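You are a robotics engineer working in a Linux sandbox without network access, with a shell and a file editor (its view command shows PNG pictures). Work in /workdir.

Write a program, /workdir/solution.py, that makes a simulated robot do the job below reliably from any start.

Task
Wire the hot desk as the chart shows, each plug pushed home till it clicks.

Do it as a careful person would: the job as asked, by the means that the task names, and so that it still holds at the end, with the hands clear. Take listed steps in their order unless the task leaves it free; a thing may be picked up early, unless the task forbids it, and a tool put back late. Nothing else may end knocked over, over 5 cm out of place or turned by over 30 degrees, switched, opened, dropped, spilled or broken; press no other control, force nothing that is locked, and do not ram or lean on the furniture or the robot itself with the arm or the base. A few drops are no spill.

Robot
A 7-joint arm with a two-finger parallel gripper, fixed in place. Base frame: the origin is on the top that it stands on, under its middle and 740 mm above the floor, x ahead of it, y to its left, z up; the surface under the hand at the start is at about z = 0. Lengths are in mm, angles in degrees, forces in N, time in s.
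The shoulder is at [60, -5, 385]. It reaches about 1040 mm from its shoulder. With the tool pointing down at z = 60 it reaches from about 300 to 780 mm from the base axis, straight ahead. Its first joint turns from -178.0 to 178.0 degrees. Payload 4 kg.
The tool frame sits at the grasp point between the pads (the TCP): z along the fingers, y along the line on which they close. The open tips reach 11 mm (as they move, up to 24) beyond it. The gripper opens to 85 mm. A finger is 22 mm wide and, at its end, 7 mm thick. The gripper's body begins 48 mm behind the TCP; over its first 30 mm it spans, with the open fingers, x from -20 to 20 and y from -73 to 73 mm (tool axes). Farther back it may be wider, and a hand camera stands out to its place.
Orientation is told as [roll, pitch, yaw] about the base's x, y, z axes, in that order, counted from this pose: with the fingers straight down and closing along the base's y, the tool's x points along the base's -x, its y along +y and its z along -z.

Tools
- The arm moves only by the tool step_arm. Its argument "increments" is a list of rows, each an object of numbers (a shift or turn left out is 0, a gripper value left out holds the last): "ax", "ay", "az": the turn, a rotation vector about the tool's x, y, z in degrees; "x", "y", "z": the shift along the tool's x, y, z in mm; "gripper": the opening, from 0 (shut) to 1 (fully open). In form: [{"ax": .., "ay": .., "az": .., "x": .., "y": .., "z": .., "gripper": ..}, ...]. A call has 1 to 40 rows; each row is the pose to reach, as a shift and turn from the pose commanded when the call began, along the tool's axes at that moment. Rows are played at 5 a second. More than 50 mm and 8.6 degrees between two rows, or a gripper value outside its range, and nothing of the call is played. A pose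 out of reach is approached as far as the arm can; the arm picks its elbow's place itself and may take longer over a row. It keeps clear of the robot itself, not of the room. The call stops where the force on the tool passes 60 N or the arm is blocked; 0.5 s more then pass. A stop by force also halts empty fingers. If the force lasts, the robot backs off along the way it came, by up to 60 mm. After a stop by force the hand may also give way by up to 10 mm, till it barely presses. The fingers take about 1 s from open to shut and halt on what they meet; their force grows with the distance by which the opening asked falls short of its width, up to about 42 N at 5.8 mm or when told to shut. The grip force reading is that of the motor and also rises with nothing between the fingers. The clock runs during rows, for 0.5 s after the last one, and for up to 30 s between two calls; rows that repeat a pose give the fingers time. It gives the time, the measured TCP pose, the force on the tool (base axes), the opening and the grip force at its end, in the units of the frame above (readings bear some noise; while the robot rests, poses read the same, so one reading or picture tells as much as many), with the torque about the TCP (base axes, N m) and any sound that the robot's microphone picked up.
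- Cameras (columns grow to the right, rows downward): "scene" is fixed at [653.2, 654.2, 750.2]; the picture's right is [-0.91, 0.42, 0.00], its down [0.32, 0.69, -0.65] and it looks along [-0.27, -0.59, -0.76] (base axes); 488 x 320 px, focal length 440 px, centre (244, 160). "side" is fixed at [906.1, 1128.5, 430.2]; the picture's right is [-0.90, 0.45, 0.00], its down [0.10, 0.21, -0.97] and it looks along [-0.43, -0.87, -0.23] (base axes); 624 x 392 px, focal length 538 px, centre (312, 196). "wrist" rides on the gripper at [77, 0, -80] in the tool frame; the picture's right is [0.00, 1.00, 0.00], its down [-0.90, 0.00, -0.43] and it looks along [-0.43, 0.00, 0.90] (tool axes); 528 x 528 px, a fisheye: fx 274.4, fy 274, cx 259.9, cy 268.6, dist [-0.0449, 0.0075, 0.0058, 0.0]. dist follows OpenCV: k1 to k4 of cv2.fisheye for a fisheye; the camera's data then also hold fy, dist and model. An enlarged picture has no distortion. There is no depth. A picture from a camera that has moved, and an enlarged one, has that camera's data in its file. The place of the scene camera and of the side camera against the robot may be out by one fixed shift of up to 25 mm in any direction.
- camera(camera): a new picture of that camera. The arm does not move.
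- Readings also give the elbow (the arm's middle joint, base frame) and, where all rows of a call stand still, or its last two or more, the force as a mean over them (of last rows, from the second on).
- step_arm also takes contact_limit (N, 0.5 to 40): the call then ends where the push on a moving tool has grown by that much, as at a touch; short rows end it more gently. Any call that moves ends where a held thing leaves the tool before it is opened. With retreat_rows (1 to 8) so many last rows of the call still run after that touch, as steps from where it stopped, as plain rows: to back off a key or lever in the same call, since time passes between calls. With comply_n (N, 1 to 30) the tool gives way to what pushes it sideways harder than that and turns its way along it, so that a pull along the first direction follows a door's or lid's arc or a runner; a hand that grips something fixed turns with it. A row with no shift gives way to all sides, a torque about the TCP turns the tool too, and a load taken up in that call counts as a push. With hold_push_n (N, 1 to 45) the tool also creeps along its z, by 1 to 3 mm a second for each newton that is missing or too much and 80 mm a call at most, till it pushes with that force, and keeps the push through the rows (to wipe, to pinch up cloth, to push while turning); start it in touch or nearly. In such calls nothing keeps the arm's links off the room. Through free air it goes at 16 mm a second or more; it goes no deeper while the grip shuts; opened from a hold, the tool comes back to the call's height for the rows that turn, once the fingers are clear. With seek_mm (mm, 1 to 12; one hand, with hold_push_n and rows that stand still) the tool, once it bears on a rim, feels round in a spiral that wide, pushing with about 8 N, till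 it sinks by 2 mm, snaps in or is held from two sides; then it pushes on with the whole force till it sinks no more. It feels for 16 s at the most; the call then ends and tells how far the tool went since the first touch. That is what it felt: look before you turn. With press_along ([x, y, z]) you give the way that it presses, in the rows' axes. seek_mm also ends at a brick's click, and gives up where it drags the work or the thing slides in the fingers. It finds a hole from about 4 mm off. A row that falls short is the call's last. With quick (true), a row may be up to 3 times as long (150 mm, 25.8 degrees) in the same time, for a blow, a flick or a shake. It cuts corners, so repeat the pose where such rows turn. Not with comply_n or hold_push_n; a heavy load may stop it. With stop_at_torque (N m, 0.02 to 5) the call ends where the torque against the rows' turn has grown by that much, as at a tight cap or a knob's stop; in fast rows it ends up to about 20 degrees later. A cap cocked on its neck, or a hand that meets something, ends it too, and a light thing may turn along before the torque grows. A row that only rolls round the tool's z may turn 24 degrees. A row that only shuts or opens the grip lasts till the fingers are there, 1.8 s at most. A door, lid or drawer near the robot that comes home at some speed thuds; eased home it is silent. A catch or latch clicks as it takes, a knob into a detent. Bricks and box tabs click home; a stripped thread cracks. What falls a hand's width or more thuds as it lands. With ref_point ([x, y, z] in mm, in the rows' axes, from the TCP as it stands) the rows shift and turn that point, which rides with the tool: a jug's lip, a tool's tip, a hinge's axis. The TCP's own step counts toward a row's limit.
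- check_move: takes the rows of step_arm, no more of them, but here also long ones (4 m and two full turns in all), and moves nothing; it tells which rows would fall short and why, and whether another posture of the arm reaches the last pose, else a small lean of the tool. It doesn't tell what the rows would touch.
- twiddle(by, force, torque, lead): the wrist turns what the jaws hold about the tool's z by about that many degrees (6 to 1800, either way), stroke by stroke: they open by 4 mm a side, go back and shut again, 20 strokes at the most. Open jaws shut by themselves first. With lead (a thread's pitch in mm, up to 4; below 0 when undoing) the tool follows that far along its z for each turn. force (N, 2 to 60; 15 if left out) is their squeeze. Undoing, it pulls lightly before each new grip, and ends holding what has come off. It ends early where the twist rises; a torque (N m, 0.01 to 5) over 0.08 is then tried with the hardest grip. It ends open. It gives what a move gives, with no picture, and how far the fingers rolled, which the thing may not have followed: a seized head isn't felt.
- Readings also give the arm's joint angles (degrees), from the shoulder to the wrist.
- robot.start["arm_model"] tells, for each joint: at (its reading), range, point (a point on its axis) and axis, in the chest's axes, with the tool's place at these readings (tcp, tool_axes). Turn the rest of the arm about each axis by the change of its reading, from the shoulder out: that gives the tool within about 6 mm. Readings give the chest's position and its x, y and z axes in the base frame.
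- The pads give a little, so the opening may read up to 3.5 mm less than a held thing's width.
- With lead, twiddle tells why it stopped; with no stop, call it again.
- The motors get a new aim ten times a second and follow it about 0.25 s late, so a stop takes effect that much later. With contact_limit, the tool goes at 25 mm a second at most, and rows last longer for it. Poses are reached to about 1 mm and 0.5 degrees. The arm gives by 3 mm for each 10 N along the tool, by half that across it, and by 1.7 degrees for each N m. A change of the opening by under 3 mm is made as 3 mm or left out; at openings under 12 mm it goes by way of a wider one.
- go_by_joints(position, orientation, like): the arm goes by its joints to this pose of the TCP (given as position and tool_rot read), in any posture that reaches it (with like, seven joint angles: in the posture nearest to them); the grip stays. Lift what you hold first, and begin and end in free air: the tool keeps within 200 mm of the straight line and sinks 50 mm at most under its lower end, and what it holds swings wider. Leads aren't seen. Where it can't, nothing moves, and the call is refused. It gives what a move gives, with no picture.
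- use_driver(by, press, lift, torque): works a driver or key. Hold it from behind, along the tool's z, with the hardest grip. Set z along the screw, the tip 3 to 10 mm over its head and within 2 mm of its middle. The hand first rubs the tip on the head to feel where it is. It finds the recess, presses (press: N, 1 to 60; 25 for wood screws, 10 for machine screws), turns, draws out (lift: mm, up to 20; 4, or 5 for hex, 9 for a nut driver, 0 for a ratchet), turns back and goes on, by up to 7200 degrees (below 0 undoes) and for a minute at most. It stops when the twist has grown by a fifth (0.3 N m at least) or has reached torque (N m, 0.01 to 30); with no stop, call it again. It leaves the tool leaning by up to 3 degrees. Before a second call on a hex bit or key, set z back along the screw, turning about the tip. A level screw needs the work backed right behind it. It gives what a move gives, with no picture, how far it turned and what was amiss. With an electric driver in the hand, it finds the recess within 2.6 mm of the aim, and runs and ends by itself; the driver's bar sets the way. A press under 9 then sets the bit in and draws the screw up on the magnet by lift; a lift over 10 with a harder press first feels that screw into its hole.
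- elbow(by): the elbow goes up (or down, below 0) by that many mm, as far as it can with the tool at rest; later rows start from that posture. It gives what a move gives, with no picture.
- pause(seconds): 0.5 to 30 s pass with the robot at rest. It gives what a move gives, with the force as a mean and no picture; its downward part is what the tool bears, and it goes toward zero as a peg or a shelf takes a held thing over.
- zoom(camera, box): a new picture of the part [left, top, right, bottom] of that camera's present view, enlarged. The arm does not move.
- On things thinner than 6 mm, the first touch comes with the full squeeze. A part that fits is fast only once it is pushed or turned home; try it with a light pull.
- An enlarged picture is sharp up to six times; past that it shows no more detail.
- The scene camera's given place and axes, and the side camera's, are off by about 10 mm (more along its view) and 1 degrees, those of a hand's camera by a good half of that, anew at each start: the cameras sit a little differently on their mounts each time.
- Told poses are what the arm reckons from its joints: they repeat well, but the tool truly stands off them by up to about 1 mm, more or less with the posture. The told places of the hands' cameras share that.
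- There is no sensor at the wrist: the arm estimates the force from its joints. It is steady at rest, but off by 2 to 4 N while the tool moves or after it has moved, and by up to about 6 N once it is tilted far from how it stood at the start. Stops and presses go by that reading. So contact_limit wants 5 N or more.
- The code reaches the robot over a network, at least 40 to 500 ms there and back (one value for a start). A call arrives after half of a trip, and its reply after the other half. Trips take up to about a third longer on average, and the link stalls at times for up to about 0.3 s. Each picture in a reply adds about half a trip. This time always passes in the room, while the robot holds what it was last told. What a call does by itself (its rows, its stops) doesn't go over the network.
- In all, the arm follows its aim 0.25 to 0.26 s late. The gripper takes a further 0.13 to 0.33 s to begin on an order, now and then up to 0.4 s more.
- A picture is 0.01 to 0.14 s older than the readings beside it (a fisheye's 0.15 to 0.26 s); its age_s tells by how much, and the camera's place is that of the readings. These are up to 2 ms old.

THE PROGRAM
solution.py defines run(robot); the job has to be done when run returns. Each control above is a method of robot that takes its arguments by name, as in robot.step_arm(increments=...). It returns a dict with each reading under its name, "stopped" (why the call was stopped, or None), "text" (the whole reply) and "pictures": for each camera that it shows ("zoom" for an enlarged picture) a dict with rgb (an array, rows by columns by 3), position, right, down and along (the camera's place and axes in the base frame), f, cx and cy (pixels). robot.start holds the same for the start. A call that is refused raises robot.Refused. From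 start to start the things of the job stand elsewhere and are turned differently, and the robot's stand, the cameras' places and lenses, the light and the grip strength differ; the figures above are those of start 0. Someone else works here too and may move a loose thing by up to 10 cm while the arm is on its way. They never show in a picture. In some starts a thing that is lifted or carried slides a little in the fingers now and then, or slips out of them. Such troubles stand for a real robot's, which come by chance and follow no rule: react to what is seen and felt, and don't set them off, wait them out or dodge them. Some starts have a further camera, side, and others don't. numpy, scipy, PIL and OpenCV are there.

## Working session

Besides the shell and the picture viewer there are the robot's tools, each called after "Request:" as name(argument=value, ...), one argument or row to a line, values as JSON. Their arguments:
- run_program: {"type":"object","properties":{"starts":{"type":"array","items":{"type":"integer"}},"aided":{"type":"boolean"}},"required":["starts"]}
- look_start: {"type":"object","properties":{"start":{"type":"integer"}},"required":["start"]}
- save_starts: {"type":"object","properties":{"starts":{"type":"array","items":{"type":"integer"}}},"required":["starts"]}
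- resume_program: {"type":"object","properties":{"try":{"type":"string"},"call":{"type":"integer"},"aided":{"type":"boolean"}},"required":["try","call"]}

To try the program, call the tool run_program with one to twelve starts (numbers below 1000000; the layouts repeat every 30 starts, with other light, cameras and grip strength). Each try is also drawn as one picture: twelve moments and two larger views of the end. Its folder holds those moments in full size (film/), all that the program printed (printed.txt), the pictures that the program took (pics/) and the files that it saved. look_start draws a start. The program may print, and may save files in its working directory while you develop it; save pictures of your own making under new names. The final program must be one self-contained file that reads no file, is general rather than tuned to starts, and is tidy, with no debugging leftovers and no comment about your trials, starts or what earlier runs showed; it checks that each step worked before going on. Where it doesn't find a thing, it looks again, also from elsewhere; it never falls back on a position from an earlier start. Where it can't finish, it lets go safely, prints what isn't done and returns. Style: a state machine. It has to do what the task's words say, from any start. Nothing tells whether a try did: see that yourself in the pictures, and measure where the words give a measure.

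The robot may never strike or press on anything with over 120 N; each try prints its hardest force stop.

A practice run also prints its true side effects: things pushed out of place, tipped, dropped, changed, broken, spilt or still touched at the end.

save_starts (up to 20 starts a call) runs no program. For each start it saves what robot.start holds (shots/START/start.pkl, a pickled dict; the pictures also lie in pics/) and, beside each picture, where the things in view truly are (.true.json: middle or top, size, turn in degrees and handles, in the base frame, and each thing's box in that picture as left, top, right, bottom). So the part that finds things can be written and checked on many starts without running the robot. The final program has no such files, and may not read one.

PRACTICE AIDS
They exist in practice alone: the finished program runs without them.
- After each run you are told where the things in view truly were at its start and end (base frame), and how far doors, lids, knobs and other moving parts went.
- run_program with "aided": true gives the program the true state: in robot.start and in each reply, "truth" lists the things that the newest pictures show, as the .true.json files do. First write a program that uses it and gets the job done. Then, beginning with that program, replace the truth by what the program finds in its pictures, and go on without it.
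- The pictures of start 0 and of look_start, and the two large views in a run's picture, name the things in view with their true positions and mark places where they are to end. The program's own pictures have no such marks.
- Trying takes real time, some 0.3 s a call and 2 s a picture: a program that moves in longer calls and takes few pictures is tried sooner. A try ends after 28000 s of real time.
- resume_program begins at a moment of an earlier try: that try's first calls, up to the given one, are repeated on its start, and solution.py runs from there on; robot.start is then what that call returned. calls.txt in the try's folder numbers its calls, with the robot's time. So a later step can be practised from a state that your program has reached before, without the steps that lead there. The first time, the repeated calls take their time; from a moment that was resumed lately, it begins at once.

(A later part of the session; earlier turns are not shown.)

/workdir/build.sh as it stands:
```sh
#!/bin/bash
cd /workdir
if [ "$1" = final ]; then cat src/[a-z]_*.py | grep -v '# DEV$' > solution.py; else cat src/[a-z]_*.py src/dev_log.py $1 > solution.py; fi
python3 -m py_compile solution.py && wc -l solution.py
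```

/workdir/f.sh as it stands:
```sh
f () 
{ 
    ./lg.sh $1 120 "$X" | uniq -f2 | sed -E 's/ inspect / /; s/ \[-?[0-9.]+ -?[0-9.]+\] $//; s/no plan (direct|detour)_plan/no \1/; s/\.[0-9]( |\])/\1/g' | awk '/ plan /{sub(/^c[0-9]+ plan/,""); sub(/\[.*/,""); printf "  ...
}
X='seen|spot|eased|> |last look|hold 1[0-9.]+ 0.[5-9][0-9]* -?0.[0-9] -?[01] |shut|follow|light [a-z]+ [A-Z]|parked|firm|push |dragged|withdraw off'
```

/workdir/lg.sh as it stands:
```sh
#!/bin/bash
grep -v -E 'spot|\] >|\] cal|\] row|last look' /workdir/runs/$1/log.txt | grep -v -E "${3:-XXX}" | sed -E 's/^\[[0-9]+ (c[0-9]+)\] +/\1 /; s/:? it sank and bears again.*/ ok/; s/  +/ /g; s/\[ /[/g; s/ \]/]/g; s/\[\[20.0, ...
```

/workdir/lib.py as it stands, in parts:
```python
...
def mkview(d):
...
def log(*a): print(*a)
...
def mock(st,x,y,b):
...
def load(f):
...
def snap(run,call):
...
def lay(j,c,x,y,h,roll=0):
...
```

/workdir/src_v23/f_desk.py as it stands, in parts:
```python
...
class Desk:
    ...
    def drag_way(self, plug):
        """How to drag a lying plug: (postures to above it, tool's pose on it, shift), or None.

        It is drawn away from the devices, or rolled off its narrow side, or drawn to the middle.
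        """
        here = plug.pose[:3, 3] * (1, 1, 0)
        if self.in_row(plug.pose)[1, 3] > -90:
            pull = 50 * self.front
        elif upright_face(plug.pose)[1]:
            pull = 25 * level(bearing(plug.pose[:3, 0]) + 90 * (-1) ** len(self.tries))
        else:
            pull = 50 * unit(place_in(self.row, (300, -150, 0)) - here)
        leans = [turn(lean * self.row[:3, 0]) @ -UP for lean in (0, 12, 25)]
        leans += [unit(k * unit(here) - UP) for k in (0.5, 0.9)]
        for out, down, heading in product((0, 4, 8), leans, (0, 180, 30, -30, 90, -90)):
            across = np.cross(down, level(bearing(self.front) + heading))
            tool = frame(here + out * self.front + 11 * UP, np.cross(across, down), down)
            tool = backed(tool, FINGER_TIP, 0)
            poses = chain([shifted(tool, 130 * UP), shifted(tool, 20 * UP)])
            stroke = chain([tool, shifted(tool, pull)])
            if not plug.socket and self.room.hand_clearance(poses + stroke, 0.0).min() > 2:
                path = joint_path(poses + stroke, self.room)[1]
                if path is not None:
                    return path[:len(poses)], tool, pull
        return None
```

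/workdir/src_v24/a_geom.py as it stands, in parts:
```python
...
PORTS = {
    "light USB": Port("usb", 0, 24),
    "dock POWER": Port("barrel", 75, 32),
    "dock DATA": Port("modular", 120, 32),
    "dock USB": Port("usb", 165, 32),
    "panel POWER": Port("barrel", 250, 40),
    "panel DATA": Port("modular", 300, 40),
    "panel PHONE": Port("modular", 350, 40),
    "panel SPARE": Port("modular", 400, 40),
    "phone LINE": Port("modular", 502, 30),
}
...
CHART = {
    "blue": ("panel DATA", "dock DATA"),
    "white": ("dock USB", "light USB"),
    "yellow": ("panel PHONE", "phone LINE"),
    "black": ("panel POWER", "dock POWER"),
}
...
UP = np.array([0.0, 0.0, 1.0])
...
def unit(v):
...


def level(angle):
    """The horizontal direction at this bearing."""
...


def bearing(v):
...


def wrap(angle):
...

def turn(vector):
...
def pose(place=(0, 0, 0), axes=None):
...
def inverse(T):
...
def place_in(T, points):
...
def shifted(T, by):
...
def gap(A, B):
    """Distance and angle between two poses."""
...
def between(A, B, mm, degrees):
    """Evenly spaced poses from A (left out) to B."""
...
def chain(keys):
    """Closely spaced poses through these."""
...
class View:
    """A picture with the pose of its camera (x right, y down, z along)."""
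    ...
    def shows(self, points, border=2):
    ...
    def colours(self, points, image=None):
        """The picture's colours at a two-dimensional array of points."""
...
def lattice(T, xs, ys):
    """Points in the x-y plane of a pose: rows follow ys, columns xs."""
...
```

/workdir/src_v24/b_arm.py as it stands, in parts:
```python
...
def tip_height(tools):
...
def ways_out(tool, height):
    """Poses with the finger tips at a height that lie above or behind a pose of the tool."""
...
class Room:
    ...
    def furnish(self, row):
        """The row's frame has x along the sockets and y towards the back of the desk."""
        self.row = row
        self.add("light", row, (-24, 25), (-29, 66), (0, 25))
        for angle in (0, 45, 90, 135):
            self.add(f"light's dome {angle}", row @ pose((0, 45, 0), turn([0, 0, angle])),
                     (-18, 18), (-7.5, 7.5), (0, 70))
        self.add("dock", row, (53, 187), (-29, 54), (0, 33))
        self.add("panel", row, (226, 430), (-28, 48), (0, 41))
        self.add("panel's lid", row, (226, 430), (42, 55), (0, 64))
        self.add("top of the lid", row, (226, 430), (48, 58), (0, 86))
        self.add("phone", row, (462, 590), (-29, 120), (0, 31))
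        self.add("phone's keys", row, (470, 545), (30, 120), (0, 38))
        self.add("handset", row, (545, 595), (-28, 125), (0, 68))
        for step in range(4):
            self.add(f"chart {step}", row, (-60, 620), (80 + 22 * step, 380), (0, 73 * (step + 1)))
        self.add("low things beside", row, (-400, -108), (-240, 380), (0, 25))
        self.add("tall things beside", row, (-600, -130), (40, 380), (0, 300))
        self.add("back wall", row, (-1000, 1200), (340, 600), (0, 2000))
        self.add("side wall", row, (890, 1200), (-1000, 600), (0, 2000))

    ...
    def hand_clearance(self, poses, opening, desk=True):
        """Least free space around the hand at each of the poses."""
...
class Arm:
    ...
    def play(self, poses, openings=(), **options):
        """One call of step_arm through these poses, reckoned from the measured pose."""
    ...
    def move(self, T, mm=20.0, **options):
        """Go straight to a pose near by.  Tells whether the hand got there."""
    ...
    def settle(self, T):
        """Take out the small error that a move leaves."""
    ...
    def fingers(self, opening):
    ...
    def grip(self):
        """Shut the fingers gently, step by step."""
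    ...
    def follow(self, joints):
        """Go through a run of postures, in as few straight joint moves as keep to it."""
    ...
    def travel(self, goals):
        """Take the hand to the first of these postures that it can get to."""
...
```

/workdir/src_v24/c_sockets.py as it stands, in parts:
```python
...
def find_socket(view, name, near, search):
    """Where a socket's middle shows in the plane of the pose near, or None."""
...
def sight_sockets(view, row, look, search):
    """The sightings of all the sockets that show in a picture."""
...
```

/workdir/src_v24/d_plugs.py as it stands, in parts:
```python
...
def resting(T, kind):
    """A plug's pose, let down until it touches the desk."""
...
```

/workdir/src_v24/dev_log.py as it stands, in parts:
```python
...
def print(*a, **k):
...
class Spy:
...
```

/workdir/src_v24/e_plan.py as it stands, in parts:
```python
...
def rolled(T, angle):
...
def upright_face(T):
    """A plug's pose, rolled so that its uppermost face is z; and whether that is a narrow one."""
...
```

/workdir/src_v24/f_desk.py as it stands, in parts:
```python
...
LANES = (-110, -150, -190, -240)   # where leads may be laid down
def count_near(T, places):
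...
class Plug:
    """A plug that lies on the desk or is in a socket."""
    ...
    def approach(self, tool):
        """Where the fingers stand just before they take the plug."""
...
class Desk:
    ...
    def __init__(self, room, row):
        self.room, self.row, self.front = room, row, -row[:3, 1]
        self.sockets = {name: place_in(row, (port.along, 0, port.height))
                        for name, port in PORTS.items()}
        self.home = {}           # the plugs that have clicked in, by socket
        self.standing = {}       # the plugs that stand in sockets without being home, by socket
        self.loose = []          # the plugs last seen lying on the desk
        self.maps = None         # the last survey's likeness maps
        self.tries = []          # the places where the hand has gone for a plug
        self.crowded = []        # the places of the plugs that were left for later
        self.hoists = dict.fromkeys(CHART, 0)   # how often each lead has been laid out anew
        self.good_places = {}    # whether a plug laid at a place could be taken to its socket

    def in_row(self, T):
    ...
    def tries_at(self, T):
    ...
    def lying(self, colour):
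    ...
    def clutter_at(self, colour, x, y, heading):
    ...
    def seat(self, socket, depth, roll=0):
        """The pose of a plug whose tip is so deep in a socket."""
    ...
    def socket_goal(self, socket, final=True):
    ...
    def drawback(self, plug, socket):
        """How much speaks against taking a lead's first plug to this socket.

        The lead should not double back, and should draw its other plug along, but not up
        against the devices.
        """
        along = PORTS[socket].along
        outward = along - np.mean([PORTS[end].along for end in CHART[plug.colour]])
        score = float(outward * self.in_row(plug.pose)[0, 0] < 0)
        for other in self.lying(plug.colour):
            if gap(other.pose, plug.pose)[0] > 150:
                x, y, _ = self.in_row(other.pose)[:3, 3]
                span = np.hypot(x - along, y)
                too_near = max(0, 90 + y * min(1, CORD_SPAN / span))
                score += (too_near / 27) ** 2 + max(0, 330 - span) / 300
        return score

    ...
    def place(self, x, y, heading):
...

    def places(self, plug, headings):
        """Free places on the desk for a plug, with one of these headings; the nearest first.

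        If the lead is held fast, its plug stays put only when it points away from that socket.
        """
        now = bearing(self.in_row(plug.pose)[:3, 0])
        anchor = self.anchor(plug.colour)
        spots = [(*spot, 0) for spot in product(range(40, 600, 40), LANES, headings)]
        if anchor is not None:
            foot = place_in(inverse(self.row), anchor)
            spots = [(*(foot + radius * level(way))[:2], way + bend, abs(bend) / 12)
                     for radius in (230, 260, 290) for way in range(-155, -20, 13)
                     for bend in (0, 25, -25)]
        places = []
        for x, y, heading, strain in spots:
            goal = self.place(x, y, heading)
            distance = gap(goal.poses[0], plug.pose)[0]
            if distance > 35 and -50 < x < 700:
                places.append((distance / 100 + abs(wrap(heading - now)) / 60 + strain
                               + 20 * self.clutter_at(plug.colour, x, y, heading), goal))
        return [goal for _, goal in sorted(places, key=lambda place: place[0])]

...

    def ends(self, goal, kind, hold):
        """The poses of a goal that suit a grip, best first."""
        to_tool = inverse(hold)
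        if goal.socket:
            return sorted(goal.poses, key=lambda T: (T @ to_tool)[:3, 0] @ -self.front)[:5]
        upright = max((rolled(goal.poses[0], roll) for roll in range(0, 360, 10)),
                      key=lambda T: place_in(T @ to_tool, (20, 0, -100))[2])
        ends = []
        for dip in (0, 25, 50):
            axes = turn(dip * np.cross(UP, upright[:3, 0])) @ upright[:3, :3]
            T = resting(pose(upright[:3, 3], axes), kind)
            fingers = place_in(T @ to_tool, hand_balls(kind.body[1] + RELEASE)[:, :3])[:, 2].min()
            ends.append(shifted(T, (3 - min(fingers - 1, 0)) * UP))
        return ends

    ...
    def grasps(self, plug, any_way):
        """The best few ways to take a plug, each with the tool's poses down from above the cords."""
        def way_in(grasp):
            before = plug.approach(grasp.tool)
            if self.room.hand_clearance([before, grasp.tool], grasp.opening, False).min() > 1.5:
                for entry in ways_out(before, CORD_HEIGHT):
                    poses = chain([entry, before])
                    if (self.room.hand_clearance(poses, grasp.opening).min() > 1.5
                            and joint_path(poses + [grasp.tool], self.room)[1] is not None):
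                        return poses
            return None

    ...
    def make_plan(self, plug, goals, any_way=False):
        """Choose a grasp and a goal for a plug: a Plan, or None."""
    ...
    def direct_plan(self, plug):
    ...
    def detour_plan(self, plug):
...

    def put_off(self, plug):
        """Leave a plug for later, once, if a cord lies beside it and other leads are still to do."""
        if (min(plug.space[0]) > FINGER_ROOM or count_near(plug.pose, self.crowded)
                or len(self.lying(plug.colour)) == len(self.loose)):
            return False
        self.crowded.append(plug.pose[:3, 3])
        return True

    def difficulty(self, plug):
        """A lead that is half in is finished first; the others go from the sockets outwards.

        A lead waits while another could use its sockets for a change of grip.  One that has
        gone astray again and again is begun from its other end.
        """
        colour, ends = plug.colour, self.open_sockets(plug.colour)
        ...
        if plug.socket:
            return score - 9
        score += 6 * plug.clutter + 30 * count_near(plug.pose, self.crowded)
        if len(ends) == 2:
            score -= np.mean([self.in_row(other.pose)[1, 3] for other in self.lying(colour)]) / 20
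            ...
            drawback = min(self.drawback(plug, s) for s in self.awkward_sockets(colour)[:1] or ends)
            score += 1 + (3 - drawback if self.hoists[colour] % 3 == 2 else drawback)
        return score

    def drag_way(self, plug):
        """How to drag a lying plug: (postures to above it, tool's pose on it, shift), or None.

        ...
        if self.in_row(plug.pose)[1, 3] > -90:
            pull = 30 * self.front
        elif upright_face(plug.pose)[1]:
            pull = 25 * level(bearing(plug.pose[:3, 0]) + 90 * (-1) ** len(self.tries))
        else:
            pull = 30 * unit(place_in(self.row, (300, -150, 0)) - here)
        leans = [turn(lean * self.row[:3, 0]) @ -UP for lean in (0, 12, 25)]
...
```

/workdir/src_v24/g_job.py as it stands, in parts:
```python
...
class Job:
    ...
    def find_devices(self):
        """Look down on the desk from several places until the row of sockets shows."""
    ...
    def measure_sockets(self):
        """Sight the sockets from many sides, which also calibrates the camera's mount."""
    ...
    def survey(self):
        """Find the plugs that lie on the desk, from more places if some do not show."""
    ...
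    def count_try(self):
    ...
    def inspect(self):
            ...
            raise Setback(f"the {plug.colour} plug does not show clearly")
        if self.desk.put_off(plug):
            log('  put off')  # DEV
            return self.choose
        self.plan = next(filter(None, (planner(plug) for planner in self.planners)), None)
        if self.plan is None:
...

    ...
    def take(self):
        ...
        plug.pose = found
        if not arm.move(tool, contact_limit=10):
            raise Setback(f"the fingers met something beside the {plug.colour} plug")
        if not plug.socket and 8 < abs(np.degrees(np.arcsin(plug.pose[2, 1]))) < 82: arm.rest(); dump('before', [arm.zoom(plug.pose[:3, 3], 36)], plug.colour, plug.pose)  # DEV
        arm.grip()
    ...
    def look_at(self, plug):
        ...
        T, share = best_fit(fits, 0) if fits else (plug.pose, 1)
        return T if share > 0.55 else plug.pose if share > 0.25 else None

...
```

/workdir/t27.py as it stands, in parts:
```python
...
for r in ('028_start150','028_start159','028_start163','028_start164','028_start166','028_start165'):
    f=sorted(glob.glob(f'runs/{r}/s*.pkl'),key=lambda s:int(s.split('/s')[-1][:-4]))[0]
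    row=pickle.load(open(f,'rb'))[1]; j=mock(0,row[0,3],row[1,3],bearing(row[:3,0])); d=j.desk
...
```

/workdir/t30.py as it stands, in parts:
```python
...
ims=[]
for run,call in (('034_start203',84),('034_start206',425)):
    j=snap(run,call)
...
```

View /workdir/v/c.png

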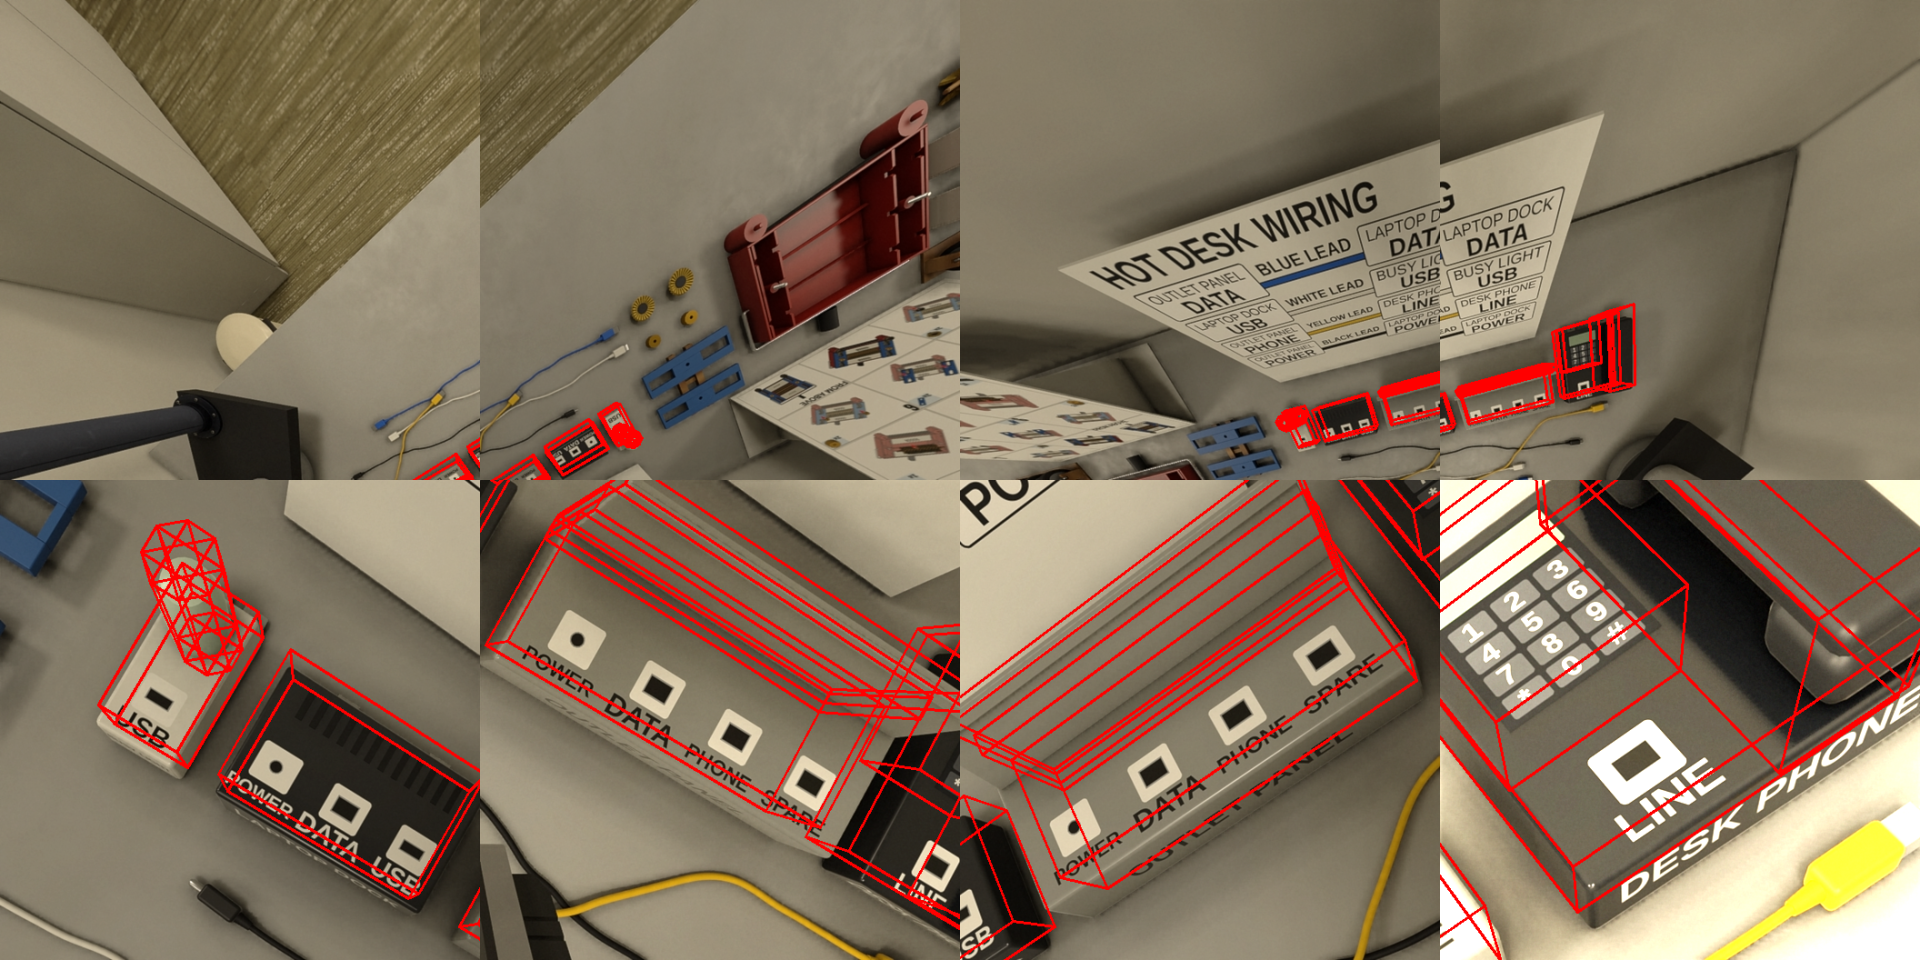

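```bash
cd /workdir && cat > t31.py <<'E'
from lib import *
run='034_start206'
f=sorted(glob.glob(f'runs/{run}/s*.pkl'),key=lambda s:int(s.split('/s')[-1][:-4]))[0]
name,row,picks,heeded,tries,home,standing,a,wide=pickle.load(open(f,'rb'))
calls=open(f'runs/{run}/calls.txt').read().split('\n')
print(calls[22:26])
w=mkview(wide); ims=[]
import os
for n,z in (('024',32),('025',40),('032',40),('033',30),('039',40),('049',40)):
    d=json.load(open(f'runs/{run}/pics/{n}_zoom.json')); d['rgb']=np.array(Image.open(f'runs/{run}/pics/{n}_zoom.png').convert('RGB'))
    v=View(d)
    # refit the view on the sockets that it shows
    S=sight_sockets(v,row,0,21); print(n,[s[0] for s in S], [type(x) for x in S[0]] if S else '')
E
python3 t31.py; sed -n 60,132p src/c_sockets.py
```

```text
['23 47.9 s go_by_joints', '24 49.1 s pause', '25 49.2 s zoom', '26 49.5 s zoom']
    """Where a socket's middle shows in the plane of the pose near, or None."""
    per_mm = 4
    pattern = socket_pattern(name, per_mm)
    reach = int(search * per_mm)
    xs, ys = [np.arange(-(n // 2) - reach, n // 2 + reach + 1) / per_mm for n in pattern.shape[::-1]]
    points = lattice(near, xs, ys)
    grey = view.colours(points).mean(axis=2)
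    match = cv2.matchTemplate(grey, pattern, cv2.TM_CCOEFF_NORMED)
    y, x = np.unravel_index(match.argmax(), match.shape)
    patch = points[y:y + pattern.shape[0]:6, x:x + pattern.shape[1]:6]
    on_border = not (0 < x < 2 * reach and 0 < y < 2 * reach)
    if match[y, x] < 0.85 or on_border or not clear_of_hand(view, patch).all():
        return None
    fine = [0.5 * (a - c) / (a - 2 * b + c)
            for a, b, c in (match[y, x - 1:x + 2], match[y - 1:y + 2, x])]
    return place_in(near, [(x + fine[0] - reach) / per_mm, (y + fine[1] - reach) / per_mm, 0])


def camera_drift(hands, eyes):
    """The fixed shift by which the camera's told places stand off the hand's readings."""
    terms = np.vstack([np.hstack([T[:3, :3], np.eye(3)]) for T in hands])
    small = np.diag([0, 0, 0, 1, 1, 1]) * len(hands) / 100
    return np.linalg.solve(terms.T @ terms + small, terms.T @ (eyes - hands[:, :3, 3]).ravel())[3:]


def adjust(sightings, row):
    """Fit the camera's drift and mount and the row's frame to sightings of the sockets.

    A sighting is (socket's name, number of the look, hand's pose, camera's told place, told
    direction).  At each look the hand may stand a little off its readings.
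    Also returns by how much the rays miss the sockets.
    """
    names, looks, hands, eyes, rays = (np.array(column) for column in zip(*sightings))
    looks = np.unique(looks, return_inverse=True)[1]
    axes = hands[:, :3, :3]
    drift = camera_drift(hands, eyes)
    eyes = np.einsum("nji,nj->ni", axes, eyes - drift - hands[:, :3, 3])
    rays = np.einsum("nji,nj->ni", axes, rays)
    sockets = [(PORTS[name].along, 0, PORTS[name].height) for name in names]
    spread = np.r_[5, 5, 5, 0.4, 0.4, 0.4, 100, 100, 0.4, 10,
                   np.tile([0.5, 0.5, 0.5, 0.03, 0.03, 0.03], looks.max() + 1)]

    def unpack(x):
        R = turn(x[3:6])
        error = pose(x[:3] + eyes.mean(axis=0) - R @ eyes.mean(axis=0), R)
        return error, row @ pose(x[6:9], turn([0, 0, x[9]]))

    def misses(x):
        error, fitted = unpack(x)
        off = x[10:].reshape(-1, 6)[looks]
        seen = np.einsum("nji,nj->ni", turn(off[:, 3:]) @ axes,
                         place_in(fitted, sockets) - hands[:, :3, 3] - off[:, :3])
        return np.cross(seen - place_in(error, eyes), rays @ error[:3, :3].T)

    def residuals(x):
        return np.r_[np.arcsinh(misses(x).ravel() / 0.3) * 2, x / spread]

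    x = least_squares(residuals, np.zeros(len(spread))).x
    return (drift, *unpack(x), np.linalg.norm(misses(x), axis=1))


def sight_sockets(view, row, look, search):
    """The sightings of all the sockets that show in a picture."""
    sightings = []
    for name, port in PORTS.items():
        near = row @ pose((port.along, 0, port.height))
        place = find_socket(view, name, near, search) if view.shows(near[:3, 3]) else None
        if place is not None:
            ray = view.told[:3, :3] @ view.pose[:3, :3].T @ unit(place - view.eye)
            sightings.append((name, look, view.hand, view.told[:3, 3], ray))
    return sightings

Traceback (most recent call last):
  File "/workdir/t31.py", line 13, in <module>
    S=sight_sockets(v,row,0,21); print(n,[s[0] for s in S], [type(x) for x in S[0]] if S else '')
  File "ALL", line 777, in sight_sockets
  File "ALL", line 722, in find_socket
  File "ALL", line 656, in clear_of_hand
AttributeError: 'View' object has no attribute 'hand'
```

```bash
cd /workdir && cat > t31.py <<'E'
from lib import *
import lib
run='034_start206'
f=sorted(glob.glob(f'runs/{run}/s*.pkl'),key=lambda s:int(s.split('/s')[-1][:-4]))[0]
name,row,picks,heeded,tries,home,standing,a,wide=pickle.load(open(f,'rb'))
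lib.clear_of_hand=lambda v,p: np.ones(p.shape[:-1],bool)
ims=[]
for n,s,x0,x1 in (('024','light USB',-45,45),('024','dock DATA',40,200),('025','panel POWER',200,290),('032','panel SPARE',370,460),('033','phone LINE',440,620)):
    d=json.load(open(f'runs/{run}/pics/{n}_zoom.json')); d['rgb']=np.array(Image.open(f'runs/{run}/pics/{n}_zoom.png').convert('RGB'))
    v=View(d); p=PORTS[s]; near=row@pose((p.along,0,p.height))
    off=lib.find_socket(v,s,near,21)-near[:3,3]
    xs=np.arange(x0,x1,1/3); ys=np.arange(90,-50,-1/3)
    im=v.colours(lattice(shifted(row@pose((0,0,p.height)),off),xs,ys)); im=np.clip(im*(110/np.median(im)),0,255).astype(np.uint8).copy()
    for x in range(x0//10*10+10,x1,10):
        cv2.line(im,(int((x-x0)*3),330),(int((x-x0)*3),420),(255,0,0),1)
        if x%20==0: cv2.putText(im,str(x),(int((x-x0)*3)-14,410),0,.45,(0,255,255),1)
    for y in (-30,): cv2.line(im,(0,(90-y)*3),(2000,(90-y)*3),(0,255,0),1)
    ims.append(im)
Image.fromarray(np.hstack(ims)).save('v/c.png')
E
python3 t31.py
```

```text
(no output)
```

View /workdir/v/c.png

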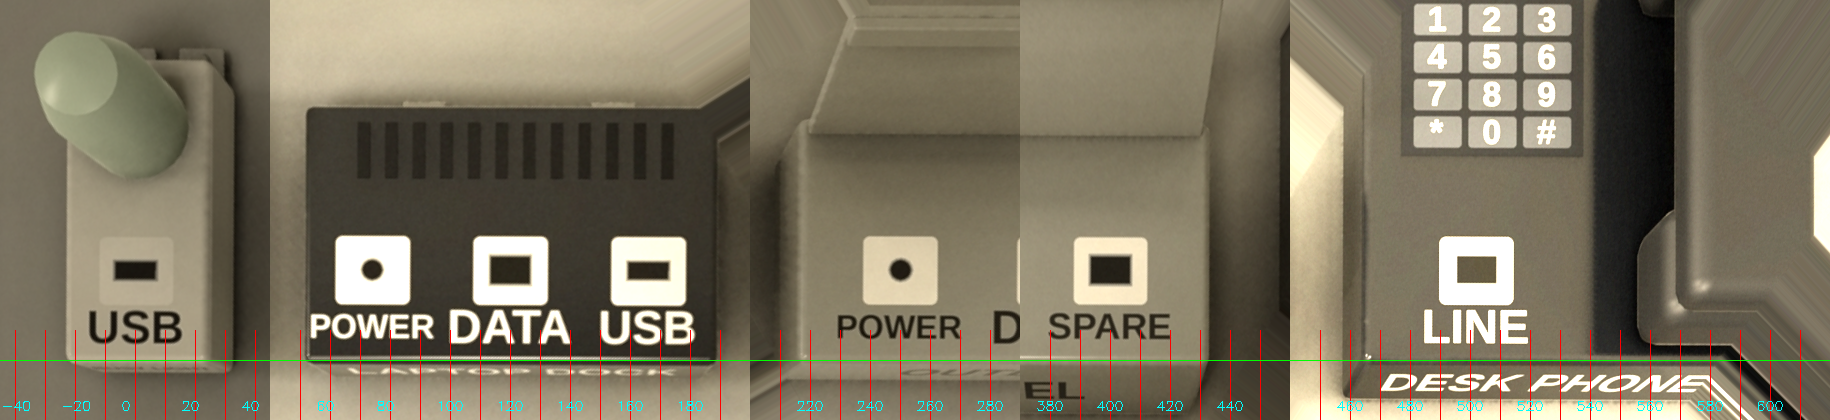

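```bash
cd /workdir && cat > t32.py <<'E'
from lib import *
import lib
run='034_start206'
f=sorted(glob.glob(f'runs/{run}/s*.pkl'),key=lambda s:int(s.split('/s')[-1][:-4]))[0]
name,row,picks,heeded,tries,home,standing,a,wide=pickle.load(open(f,'rb'))
lib.clear_of_hand=lambda v,p: np.ones(p.shape[:-1],bool)
ims=[]
for f in sorted(glob.glob(f'runs/{run}/pics/*_zoom.json'))[6:60]:
    d=json.load(open(f)); d['rgb']=np.array(Image.open(f[:-4]+'png').convert('RGB'))
    v=View(d); s='phone LINE'; p=PORTS[s]; near=row@pose((p.along,0,p.height)); x0,x1=440,680
    if not v.shows(place_in(row,[(470,-30,30),(630,0,30),(630,60,30)])).all(): continue
    xs=np.arange(x0,x1,1/2); ys=np.arange(140,-60,-1/2)
    pl=lib.find_socket(v,s,near,21)
    if pl is None: continue
    off=pl-near[:3,3]; print(f,place_in(inverse(row),v.eye))
    im=v.colours(lattice(shifted(row@pose((0,0,p.height)),off),xs,ys)); im=np.clip(im*(130/np.median(im)),0,255).astype(np.uint8).copy()
    for x in range(x0//10*10+10,x1,10):
        cv2.line(im,(int((x-x0)*2),330),(int((x-x0)*2),420),(255,0,0),1)
        if x%20==0: cv2.putText(im,str(x),(int((x-x0)*2)-14,390),0,.45,(0,255,255),1)
    ims.append(im)
Image.fromarray(np.hstack(ims[:3])).save('v/c.png')
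E
python3 t32.py
```

```text
runs/034_start206/pics/082_zoom.json [ 290.81 -180.6   480.16]
```

View /workdir/v/c.png

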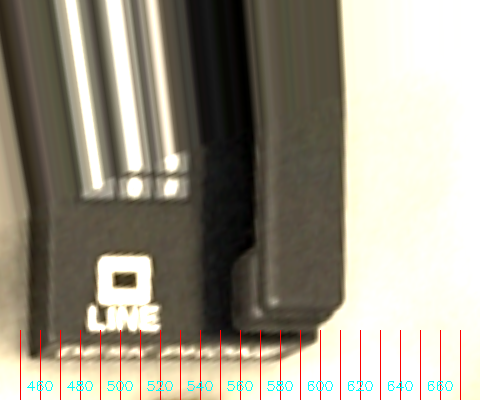

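```bash
cd /workdir && cat > t33.py <<'E'
from lib import *
# regression: which standard moves can be planned
for r in ('034_start198','034_start199','034_start200','034_start201','034_start203','034_start206'):
    f=sorted(glob.glob(f'runs/{r}/s*.pkl'),key=lambda s:int(s.split('/s')[-1][:-4]))[0]
    row=pickle.load(open(f,'rb'))[1]; j=mock(0,row[0,3],row[1,3],bearing(row[:3,0])); d=j.desk
    out=[]
    for c in CHART:
        for s in CHART[c]:
            n=0
            for x,y,h in ((100,-100,180),(450,-100,0),(100,-170,180),(450,-170,0),(200,-65,180),(380,-65,0),(300,-200,-90)):
                p=lay(j,c,x,y,h); n+=bool(d.make_plan(p,[d.socket_goal(s)]))
            st=[bool(d.make_plan(Plug(c,d.seat(k,6,roll),k),[d.socket_goal(s)])) for k in PORTS if PORTS[k].kind==PORTS[s].kind for roll in (0,)]
            out.append(f"{s}:{n}/{sum(st)}")
    print(r[-3:],round(bearing(row[:3,0])),' '.join(o.replace('panel ','p').replace('dock ','d') for o in out))
E
time python3 t33.py
python3 - <<'E'
import re
p='/workdir/src/b_arm.py'; s=open(p).read()
for a,b in (('(-24, 25), (-29, 66)','(-24, 25), (-30, 66)'),('(53, 187), (-29, 54)','(52, 188), (-30, 54)'),('(226, 430), (-28, 48)','(217, 433), (-30, 48)'),('(226, 430), (42, 55)','(219, 431), (42, 55)'),('(226, 430), (48, 58)','(219, 431), (48, 58)'),('(462, 590), (-29, 120)','(463, 601), (-30, 120)')):
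    assert a in s; s=s.replace(a,b)
open(p,'w').write(s)
E
python3 t33.py
```

```text
198 -135 pDATA:5/5 dDATA:5/5 dUSB:5/2 light USB:5/2 pPHONE:5/5 phone LINE:0/5 pPOWER:5/2 dPOWER:5/2
199 0 pDATA:5/5 dDATA:5/5 dUSB:5/2 light USB:5/2 pPHONE:5/5 phone LINE:0/5 pPOWER:5/2 dPOWER:5/2
200 0 pDATA:5/5 dDATA:5/5 dUSB:5/2 light USB:5/2 pPHONE:5/5 phone LINE:0/5 pPOWER:5/2 dPOWER:5/2
201 0 pDATA:5/5 dDATA:5/5 dUSB:5/2 light USB:5/2 pPHONE:5/5 phone LINE:0/5 pPOWER:5/2 dPOWER:5/2
203 -135 pDATA:5/5 dDATA:5/5 dUSB:5/2 light USB:5/2 pPHONE:5/5 phone LINE:0/5 pPOWER:5/2 dPOWER:5/2
206 -135 pDATA:5/5 dDATA:5/5 dUSB:5/2 light USB:5/2 pPHONE:5/5 phone LINE:0/5 pPOWER:5/2 dPOWER:5/2
198 -135 pDATA:5/5 dDATA:5/5 dUSB:5/2 light USB:5/2 pPHONE:5/5 phone LINE:0/5 pPOWER:5/2 dPOWER:5/2
199 0 pDATA:5/5 dDATA:5/5 dUSB:5/2 light USB:5/2 pPHONE:5/5 phone LINE:0/5 pPOWER:5/2 dPOWER:5/2
200 0 pDATA:5/5 dDATA:5/5 dUSB:5/2 light USB:5/2 pPHONE:5/5 phone LINE:0/5 pPOWER:5/2 dPOWER:5/2
201 0 pDATA:5/5 dDATA:5/5 dUSB:5/2 light USB:5/2 pPHONE:5/5 phone LINE:0/5 pPOWER:5/2 dPOWER:5/2
203 -135 pDATA:5/5 dDATA:5/5 dUSB:5/2 light USB:5/2 pPHONE:5/5 phone LINE:0/5 pPOWER:5/2 dPOWER:5/2
206 -135 pDATA:5/5 dDATA:5/5 dUSB:5/2 light USB:5/2 pPHONE:5/5 phone LINE:0/5 pPOWER:5/2 dPOWER:5/2
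real	4m15.908s
user	4m10.897s
sys	0m4.836s
```

```bash
cd /workdir && python3 - <<'E'
p='/workdir/src/f_desk.py'; s=open(p).read()
def rep(a,b):
    global s
    assert s.count(a)==1,(s.count(a),a); s=s.replace(a,b)
rep('''        self.crowded = []        # the places of the plugs that were left for later
''','''        self.bumps = []          # the places of the plugs beside which the fingers met something
''')
i=s.index('    def put_off'); j=s.index('    def difficulty'); s=s[:i]+s[j:]
rep('''        score += 6 * plug.clutter + 30 * count_near(plug.pose, self.crowded)
''','''        score += 6 * plug.clutter
''')
rep('''self.hoists[colour] % 3 == 2 else''','''self.hoists[colour] % 2 else''')
rep('''        A lead waits while another could use its sockets for a change of grip.  One that has
        gone astray again and again is begun from its other end.''','''        A lead waits while another could use its sockets for a change of grip.  One that had
        to be laid out anew is begun from its other end.''')
rep('''        The lead should not double back, and should draw its other plug along, but not up
        against the devices.''','''        The lead should not double back, and should draw its other plug along, but not up
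        against the devices or onto another lead.''')
rep('''                too_near = max(0, 90 + y * min(1, CORD_SPAN / span))
                score += (too_near / 27) ** 2 + max(0, 330 - span) / 300
''','''                left = min(1, CORD_SPAN / span)
                score += (max(0, 90 + y * left) / 27) ** 2 + max(0, 330 - span) / 300
                score += 12 * max(self.clutter_at(plug.colour, along + part * (x - along), part * y,
                                                  bearing((x - along, y)))
                                  for part in np.linspace(left, (1 + left) / 2, 3))
''')
i=s.index('    def places'); j=s.index('    def ends(')
s=s[:i]+'''    def bend(self, plug):
        """By what angle its cord turns a lying plug from pointing away from the lead's socket."""
        anchor = self.anchor(plug.colour)
        if anchor is None or plug.pose[2, 3] > 20:
            return 0.0
        bend = wrap(bearing(plug.pose[:3, 0]) - bearing(plug.pose[:3, 3] - anchor))
        return 10 * round(np.clip(bend, -60, 60) / 10)

    def places(self, plug, headings):
        """Free places on the desk for a plug, with one of these headings; the nearest first.

        If the lead is held fast, its plug stays put only when the cord is not strained.
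        """
        now = bearing(self.in_row(plug.pose)[:3, 0])
        anchor = self.anchor(plug.colour)
        spots = [(*spot, 0) for spot in product(range(40, 600, 40), LANES, headings)]
        if anchor is not None:
            foot, bend = place_in(inverse(self.row), anchor), self.bend(plug)
            spots = [(*(foot + radius * level(way))[:2], way + bend / 2 + forced,
                      (290 - radius) / 60 + abs(forced) / 8)
                     for radius in (230, 260, 290) for way in range(-155, -20, 13)
                     for forced in (0, 25, -25)]
        places = []
        for x, y, heading, strain in spots:
            goal = self.place(x, y, heading)
            distance = gap(goal.poses[0], plug.pose)[0]
            if distance > 35 and -50 < x < 700:
                places.append((distance / 100 + abs(wrap(heading - now)) / 60 + strain
                               + 20 * self.clutter_at(plug.colour, x, y, heading), goal))
        return [goal for _, goal in sorted(places, key=lambda place: place[0])]

    def is_good_place(self, plug, goal, sway):
        """Whether a plug could be taken to its socket from a place, where it has swayed round."""
        T = rolled(goal.poses[0] @ pose(axes=turn([0, 0, sway])), 90 * upright_face(plug.pose)[1])
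        laid = Plug(plug.colour, resting(T, plug.kind))
        key = (plug.colour, *self.home, *self.standing, *laid.pose[:3].ravel().round(1))
        if key not in self.good_places:
            self.good_places[key] = bool(self.direct_plan(laid))
        return self.good_places[key]

    def better_places(self, plug):
        """A few places on the desk from which the plug could be taken to its socket.

        Those come first that will do even if the cord springs back.
        """
        bend, headings = self.bend(plug), []
        spring = 10 if self.anchor(plug.colour) is None else np.copysign(15 + abs(bend) / 2, bend)
        goals = self.places(plug, (0, -30, -60, 180, 210, 240))
        for sways, count in (((0, spring, -spring), 30), ((0, spring), 30), ((0,), None)):
            for goal in goals[:count]:
                heading = round(bearing(goal.poses[0][:3, 0]))
                if headings.count(heading) < 2 and all(self.is_good_place(plug, goal, sway)
                                                       for sway in sways):
                    headings.append(heading)
                    yield goal

    def lane_ends(self, colour):
        """Places for a plug that leave room for the whole lead behind it; the freest first.

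        The plug is laid far from the lead's sockets when the lead is to be begun from there.
        """
        middle = np.mean([PORTS[socket].along for socket in CHART[colour]])

        def drawback(end):
            (x, heading), y = end
            return (sum(self.clutter_at(colour, x - back * level(heading)[0], y, heading)
                        for back in (0, 340, 370)) + abs(y - LANES[1]) / 4000
                    + (self.hoists[colour] % 2) * ((x > 300) == (middle > 300)))

        ends = product(((500, 0), (110, 180), (440, 0), (170, 180)), LANES)
        return [self.place(x, y, heading) for (x, heading), y in sorted(ends, key=drawback)]

'''+s[j:]
rep('''        def way_in(grasp):
            before = plug.approach(grasp.tool)
            if self.room.hand_clearance([before, grasp.tool], grasp.opening, False).min() > 1.5:
                for entry in ways_out(before, CORD_HEIGHT):
                    poses = chain([entry, before])
                    if (self.room.hand_clearance(poses, grasp.opening).min() > 1.5
''','''        least = 1.5 + 4 * count_near(plug.pose, self.bumps) * (not plug.socket)

        def way_in(grasp):
            before = plug.approach(grasp.tool)
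            if self.room.hand_clearance([before, grasp.tool], grasp.opening, False).min() > least:
                for entry in ways_out(before, CORD_HEIGHT):
                    poses = chain([entry, before])
                    if (self.room.hand_clearance(poses, grasp.opening).min() > 1.5
''')
rep('''            pull = 30 * self.front
''','''            pull = 50 * self.front
''')
rep('''            pull = 30 * unit(''','''            pull = 45 * unit(''')
open(p,'w').write(s)

p='/workdir/src/g_job.py'; s=open(p).read()
rep('''        if self.desk.put_off(plug):
            log('  put off')  # DEV
            return self.choose
''','')
rep('''        if not arm.move(tool, contact_limit=10):
            raise''','''        if not arm.move(tool, contact_limit=10):
            self.desk.bumps.append(plug.pose[:3, 3])
            raise''')
rep('plug.pose if share > 0.25 else None','plug.pose if share > 0.45 else None')
open(p,'w').write(s)
E
grep -n FINGER_ROOM src/*.py
cat > t28.py <<'E'
from lib import *
j=snap('034_start206',275); d=j.desk
for x,y,h in ((242,-172,-151),(234,-126,176),(260,-115,173),(208,-44,160),(330,-200,170)):
    p=lay(j,'yellow',x,y,h); t=time.time()
    gs=list(islice(d.better_places(p),3)); print(x,y,h,'bend',d.bend(p),'  ->',[(*d.in_row(g.poses[0])[:2,3].round().tolist(),round(bearing(d.in_row(g.poses[0])[:3,0]))) for g in gs],round(time.time()-t))
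    pl=d.detour_plan(p); print('    plan',pl and (d.in_row(pl.goal.poses[0])[:2,3].round(),round(bearing(d.in_row(pl.goal.poses[0])[:3,0]))),round(time.time()-t))
E
python3 t28.py
```

```text
src/e_plan.py:7:FINGER_ROOM = 10.5    # the free width that a finger needs beside a plug
src/e_plan.py:54:    deep = min(space[0]) > FINGER_ROOM
242 -172 -151 bend 0   -> [(239.0, -123.0, -155), (401.0, -207.0, -116), (450.0, -224.0, -103)] 34
    plan (array([ 239., -123.]), -155) 34
234 -126 176 bend -30   -> [(401.0, -207.0, -131), (450.0, -224.0, -118), (266.0, -110.0, -145)] 5
    plan (array([ 401., -207.]), -131) 6
260 -115 173 bend -30   -> [(401.0, -207.0, -131), (450.0, -224.0, -118), (273.0, -179.0, -132)] 0
    plan (array([ 401., -207.]), -131) 1
208 -44 160 bend -30   -> [(239.0, -123.0, -145), (239.0, -123.0, -145), (239.0, -123.0, -170)] 2
    plan (array([ 239., -123.]), -145) 3
330 -200 170 bend -60   -> [(273.0, -179.0, -147), (239.0, -123.0, -160), (297.0, -160.0, -147)] 5
    plan (array([ 273., -179.]), -147) 6
```

```bash
cd /workdir && cat res.sh; ls runs/034_start206/s*.pkl | sed 's/.*\///' | sort -V | tr '\n' ' '; . f.sh; f 034_start206 | head -40
```

```text
#!/bin/bash
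# res.sh RUN CALL
cd /workdir; echo "RESUME = '/workdir/runs/$1/s$2.pkl'" > /tmp/res.py; ./build.sh /tmp/res.py
s59.pkl s111.pkl s225.pkl s269.pkl s307.pkl s345.pkl s409.pkl s442.pkl s474.pkl s494.pkl s550.pkl s559.pkl s614.pkl s698.pkl s749.pkl s805.pkl s860.pkl s908.pkl s924.pkl s958.pkl s1003.pkl s1044.pkl s1060.pkl s1117.pkl s1169.pkl s1185.pkl s1294.pkl s1358.pkl s1374.pkl s1455.pkl s1466.pkl s1544.pkl s1565.pkl s1582.pkl s1599.pkl s1616.pkl s1633.pkl s1650.pkl s1667.pkl s1684.pkl s1701.pkl s1718.pkl s1735.pkl s1752.pkl s1769.pkl s1786.pkl s1803.pkl s1820.pkl s1837.pkl s1854.pkl s1871.pkl s1888.pkl s1905.pkl s1922.pkl s1939.pkl 
c59 drift [-0 0 0] looks 7 n 37 9 miss 0 0 row [671 268 0] -135.1
c76 black 0 [80 -83 5] 172 -> ('dock POWER', True) 
c140 black 0 [346 -102 6] -37 [-4 1] [[2.5, 2], [20.0, 20]]
c140 put off
c155 yellow 0 [540 -62 6] 1 -> ('panel PHONE', False) 
c191 yellow panel PHONE 1 [350 -0 59] 57 -> ('phone LINE', True) 
c243 yellow 0 [242 -171 8] -151 -> (None, False) 
c275 no direct yellow [234 -126.] 180
c287 yellow 0 [233 -125 6] 176 -> (None, False) 
c313 no direct yellow [260 -114.] 172
c324 yellow 0 [259 -114 6] 173 -> (None, False) 
c359 no direct yellow [290 -96.] 172
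c368 black 0 [350 -121 5] -41 [-0 0] [[2.5, 20], [20.0, 20]] -> ('panel POWER', True) 
c414 no direct yellow [208 -44.] 158
c425 yellow 0 [208 -44 6] 161 [-0 0] [[20.0, 13], [20.0, 20]] -> (None, False) 
!! c439 take: the fingers met something beside the yellow plug
c449 no direct yellow [210 -46.] 158
c458 yellow 0 [208 -44 6] 161 [-0 -0] [[20.0, 14], [20.0, 20]] -> (None, False) 
!! c471 take: the fingers met something beside the yellow plug
c491 drag touch yellow 13 [0 0 0]
c515 yellow phone LINE 1 [502 -0 43] 70 -> HOIST 
c528 heard pop step_arm
c580 yellow 0 [503 -155 7] -74 -> ('panel PHONE', False) 
c603 hold 12 0 0 0 
!! c603 insert: the yellow plug has shifted far in the fingers
c631 yellow 0 [310 -69 5] 49 -> ('panel PHONE', False) 
c655 hold 15 0 -1 0 
c671 yellow panel PHONE 1 [350 -0 58] 56 -> ('phone LINE', True) 
c714 white 0 [-79 -143 4] 176 -> ('light USB', True) 
c737 hold 16 0 1 0 
c771 white 0 [241 -138 4] -57 -> ('dock USB', True) 
c821 blue 0 [-72 -189 6] 176 -> ('dock DATA', True) 
c874 blue 0 [284 -196 6] -86 -> ('panel DATA', True) 
c921 drag touch yellow 15 [2 -0 0]
c930 no direct yellow [328 -120.] 135
c940 yellow 0 [327 -120 8] 133 -> (None, False) 
c963 no direct yellow [268 -108.] 158
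c976 yellow 0 [268 -108 10] 156 -> (None, False) 
c1008 no direct yellow [294 -154.] 165
```

```bash
cd /workdir && cat > src/dev_x.py <<'E'
def snapshot(job, state): pass
def run(robot):
    job = Job(Spy(robot)); arm = job.arm
    job.find_devices(); job.measure_sockets(); desk = job.desk
    job.survey(); k = int(abs(arm.drift[0]) * 1000)
    for n in range(10):
        k += 1
        cands = [p for p in sorted(desk.loose, key=lambda p: -desk.in_row(p.pose)[1, 3] + 25 * desk.tries_at(p.pose)) if desk.drag_way(p)]
        if not cands: break
        p = job.plug = cands[0]
        way, tool, pull = desk.drag_way(p); pull = 50 * desk.front
        job.count_try(); arm.fingers(0); arm.travel(way[:1]); arm.follow(way); arm.settle(shifted(tool, 20 * UP))
        arm.move(shifted(tool, -4 * UP), mm=1.5, contact_limit=5); h0 = tip_height(arm.pose); f0 = arm.force; p0 = arm.pose
        if k % 2:
            arm.play(between(arm.pose, shifted(arm.pose, pull), 4, 1), hold_push_n=6, press_along=(-arm.pose[2, :3]).tolist())
        else:
            arm.move(shifted(arm.pose, -1.5 * UP)); f0 = arm.force
            arm.move(shifted(arm.pose, pull), mm=5, contact_limit=15)
        h1, f1, st, went = tip_height(arm.pose), arm.force, arm.stopped, (arm.pose - p0)[:3, 3] @ desk.front
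        arm.move(shifted(arm.pose, 40 * UP), contact_limit=15); arm.fingers(30); job.survey()
        q = min(desk.lying(p.colour), key=lambda q: gap(q.pose, p.pose)[0], default=p)
        log('DRAG', 'push' if k % 2 else 'flat', p.colour, round(desk.in_row(p.pose)[1, 3]), 'lean', round(np.degrees(np.arccos(-tool[2, 2]))), 'h', round(h0, 1), round(h1, 1), 'fz', round(f0[2]), round(f1[2]), 'went', round(went), 'moved', round((q.pose - p.pose)[:3, 3] @ desk.front), str(st)[:30])
E
./build.sh src/dev_x.py
```

```text
2314 solution.py
```

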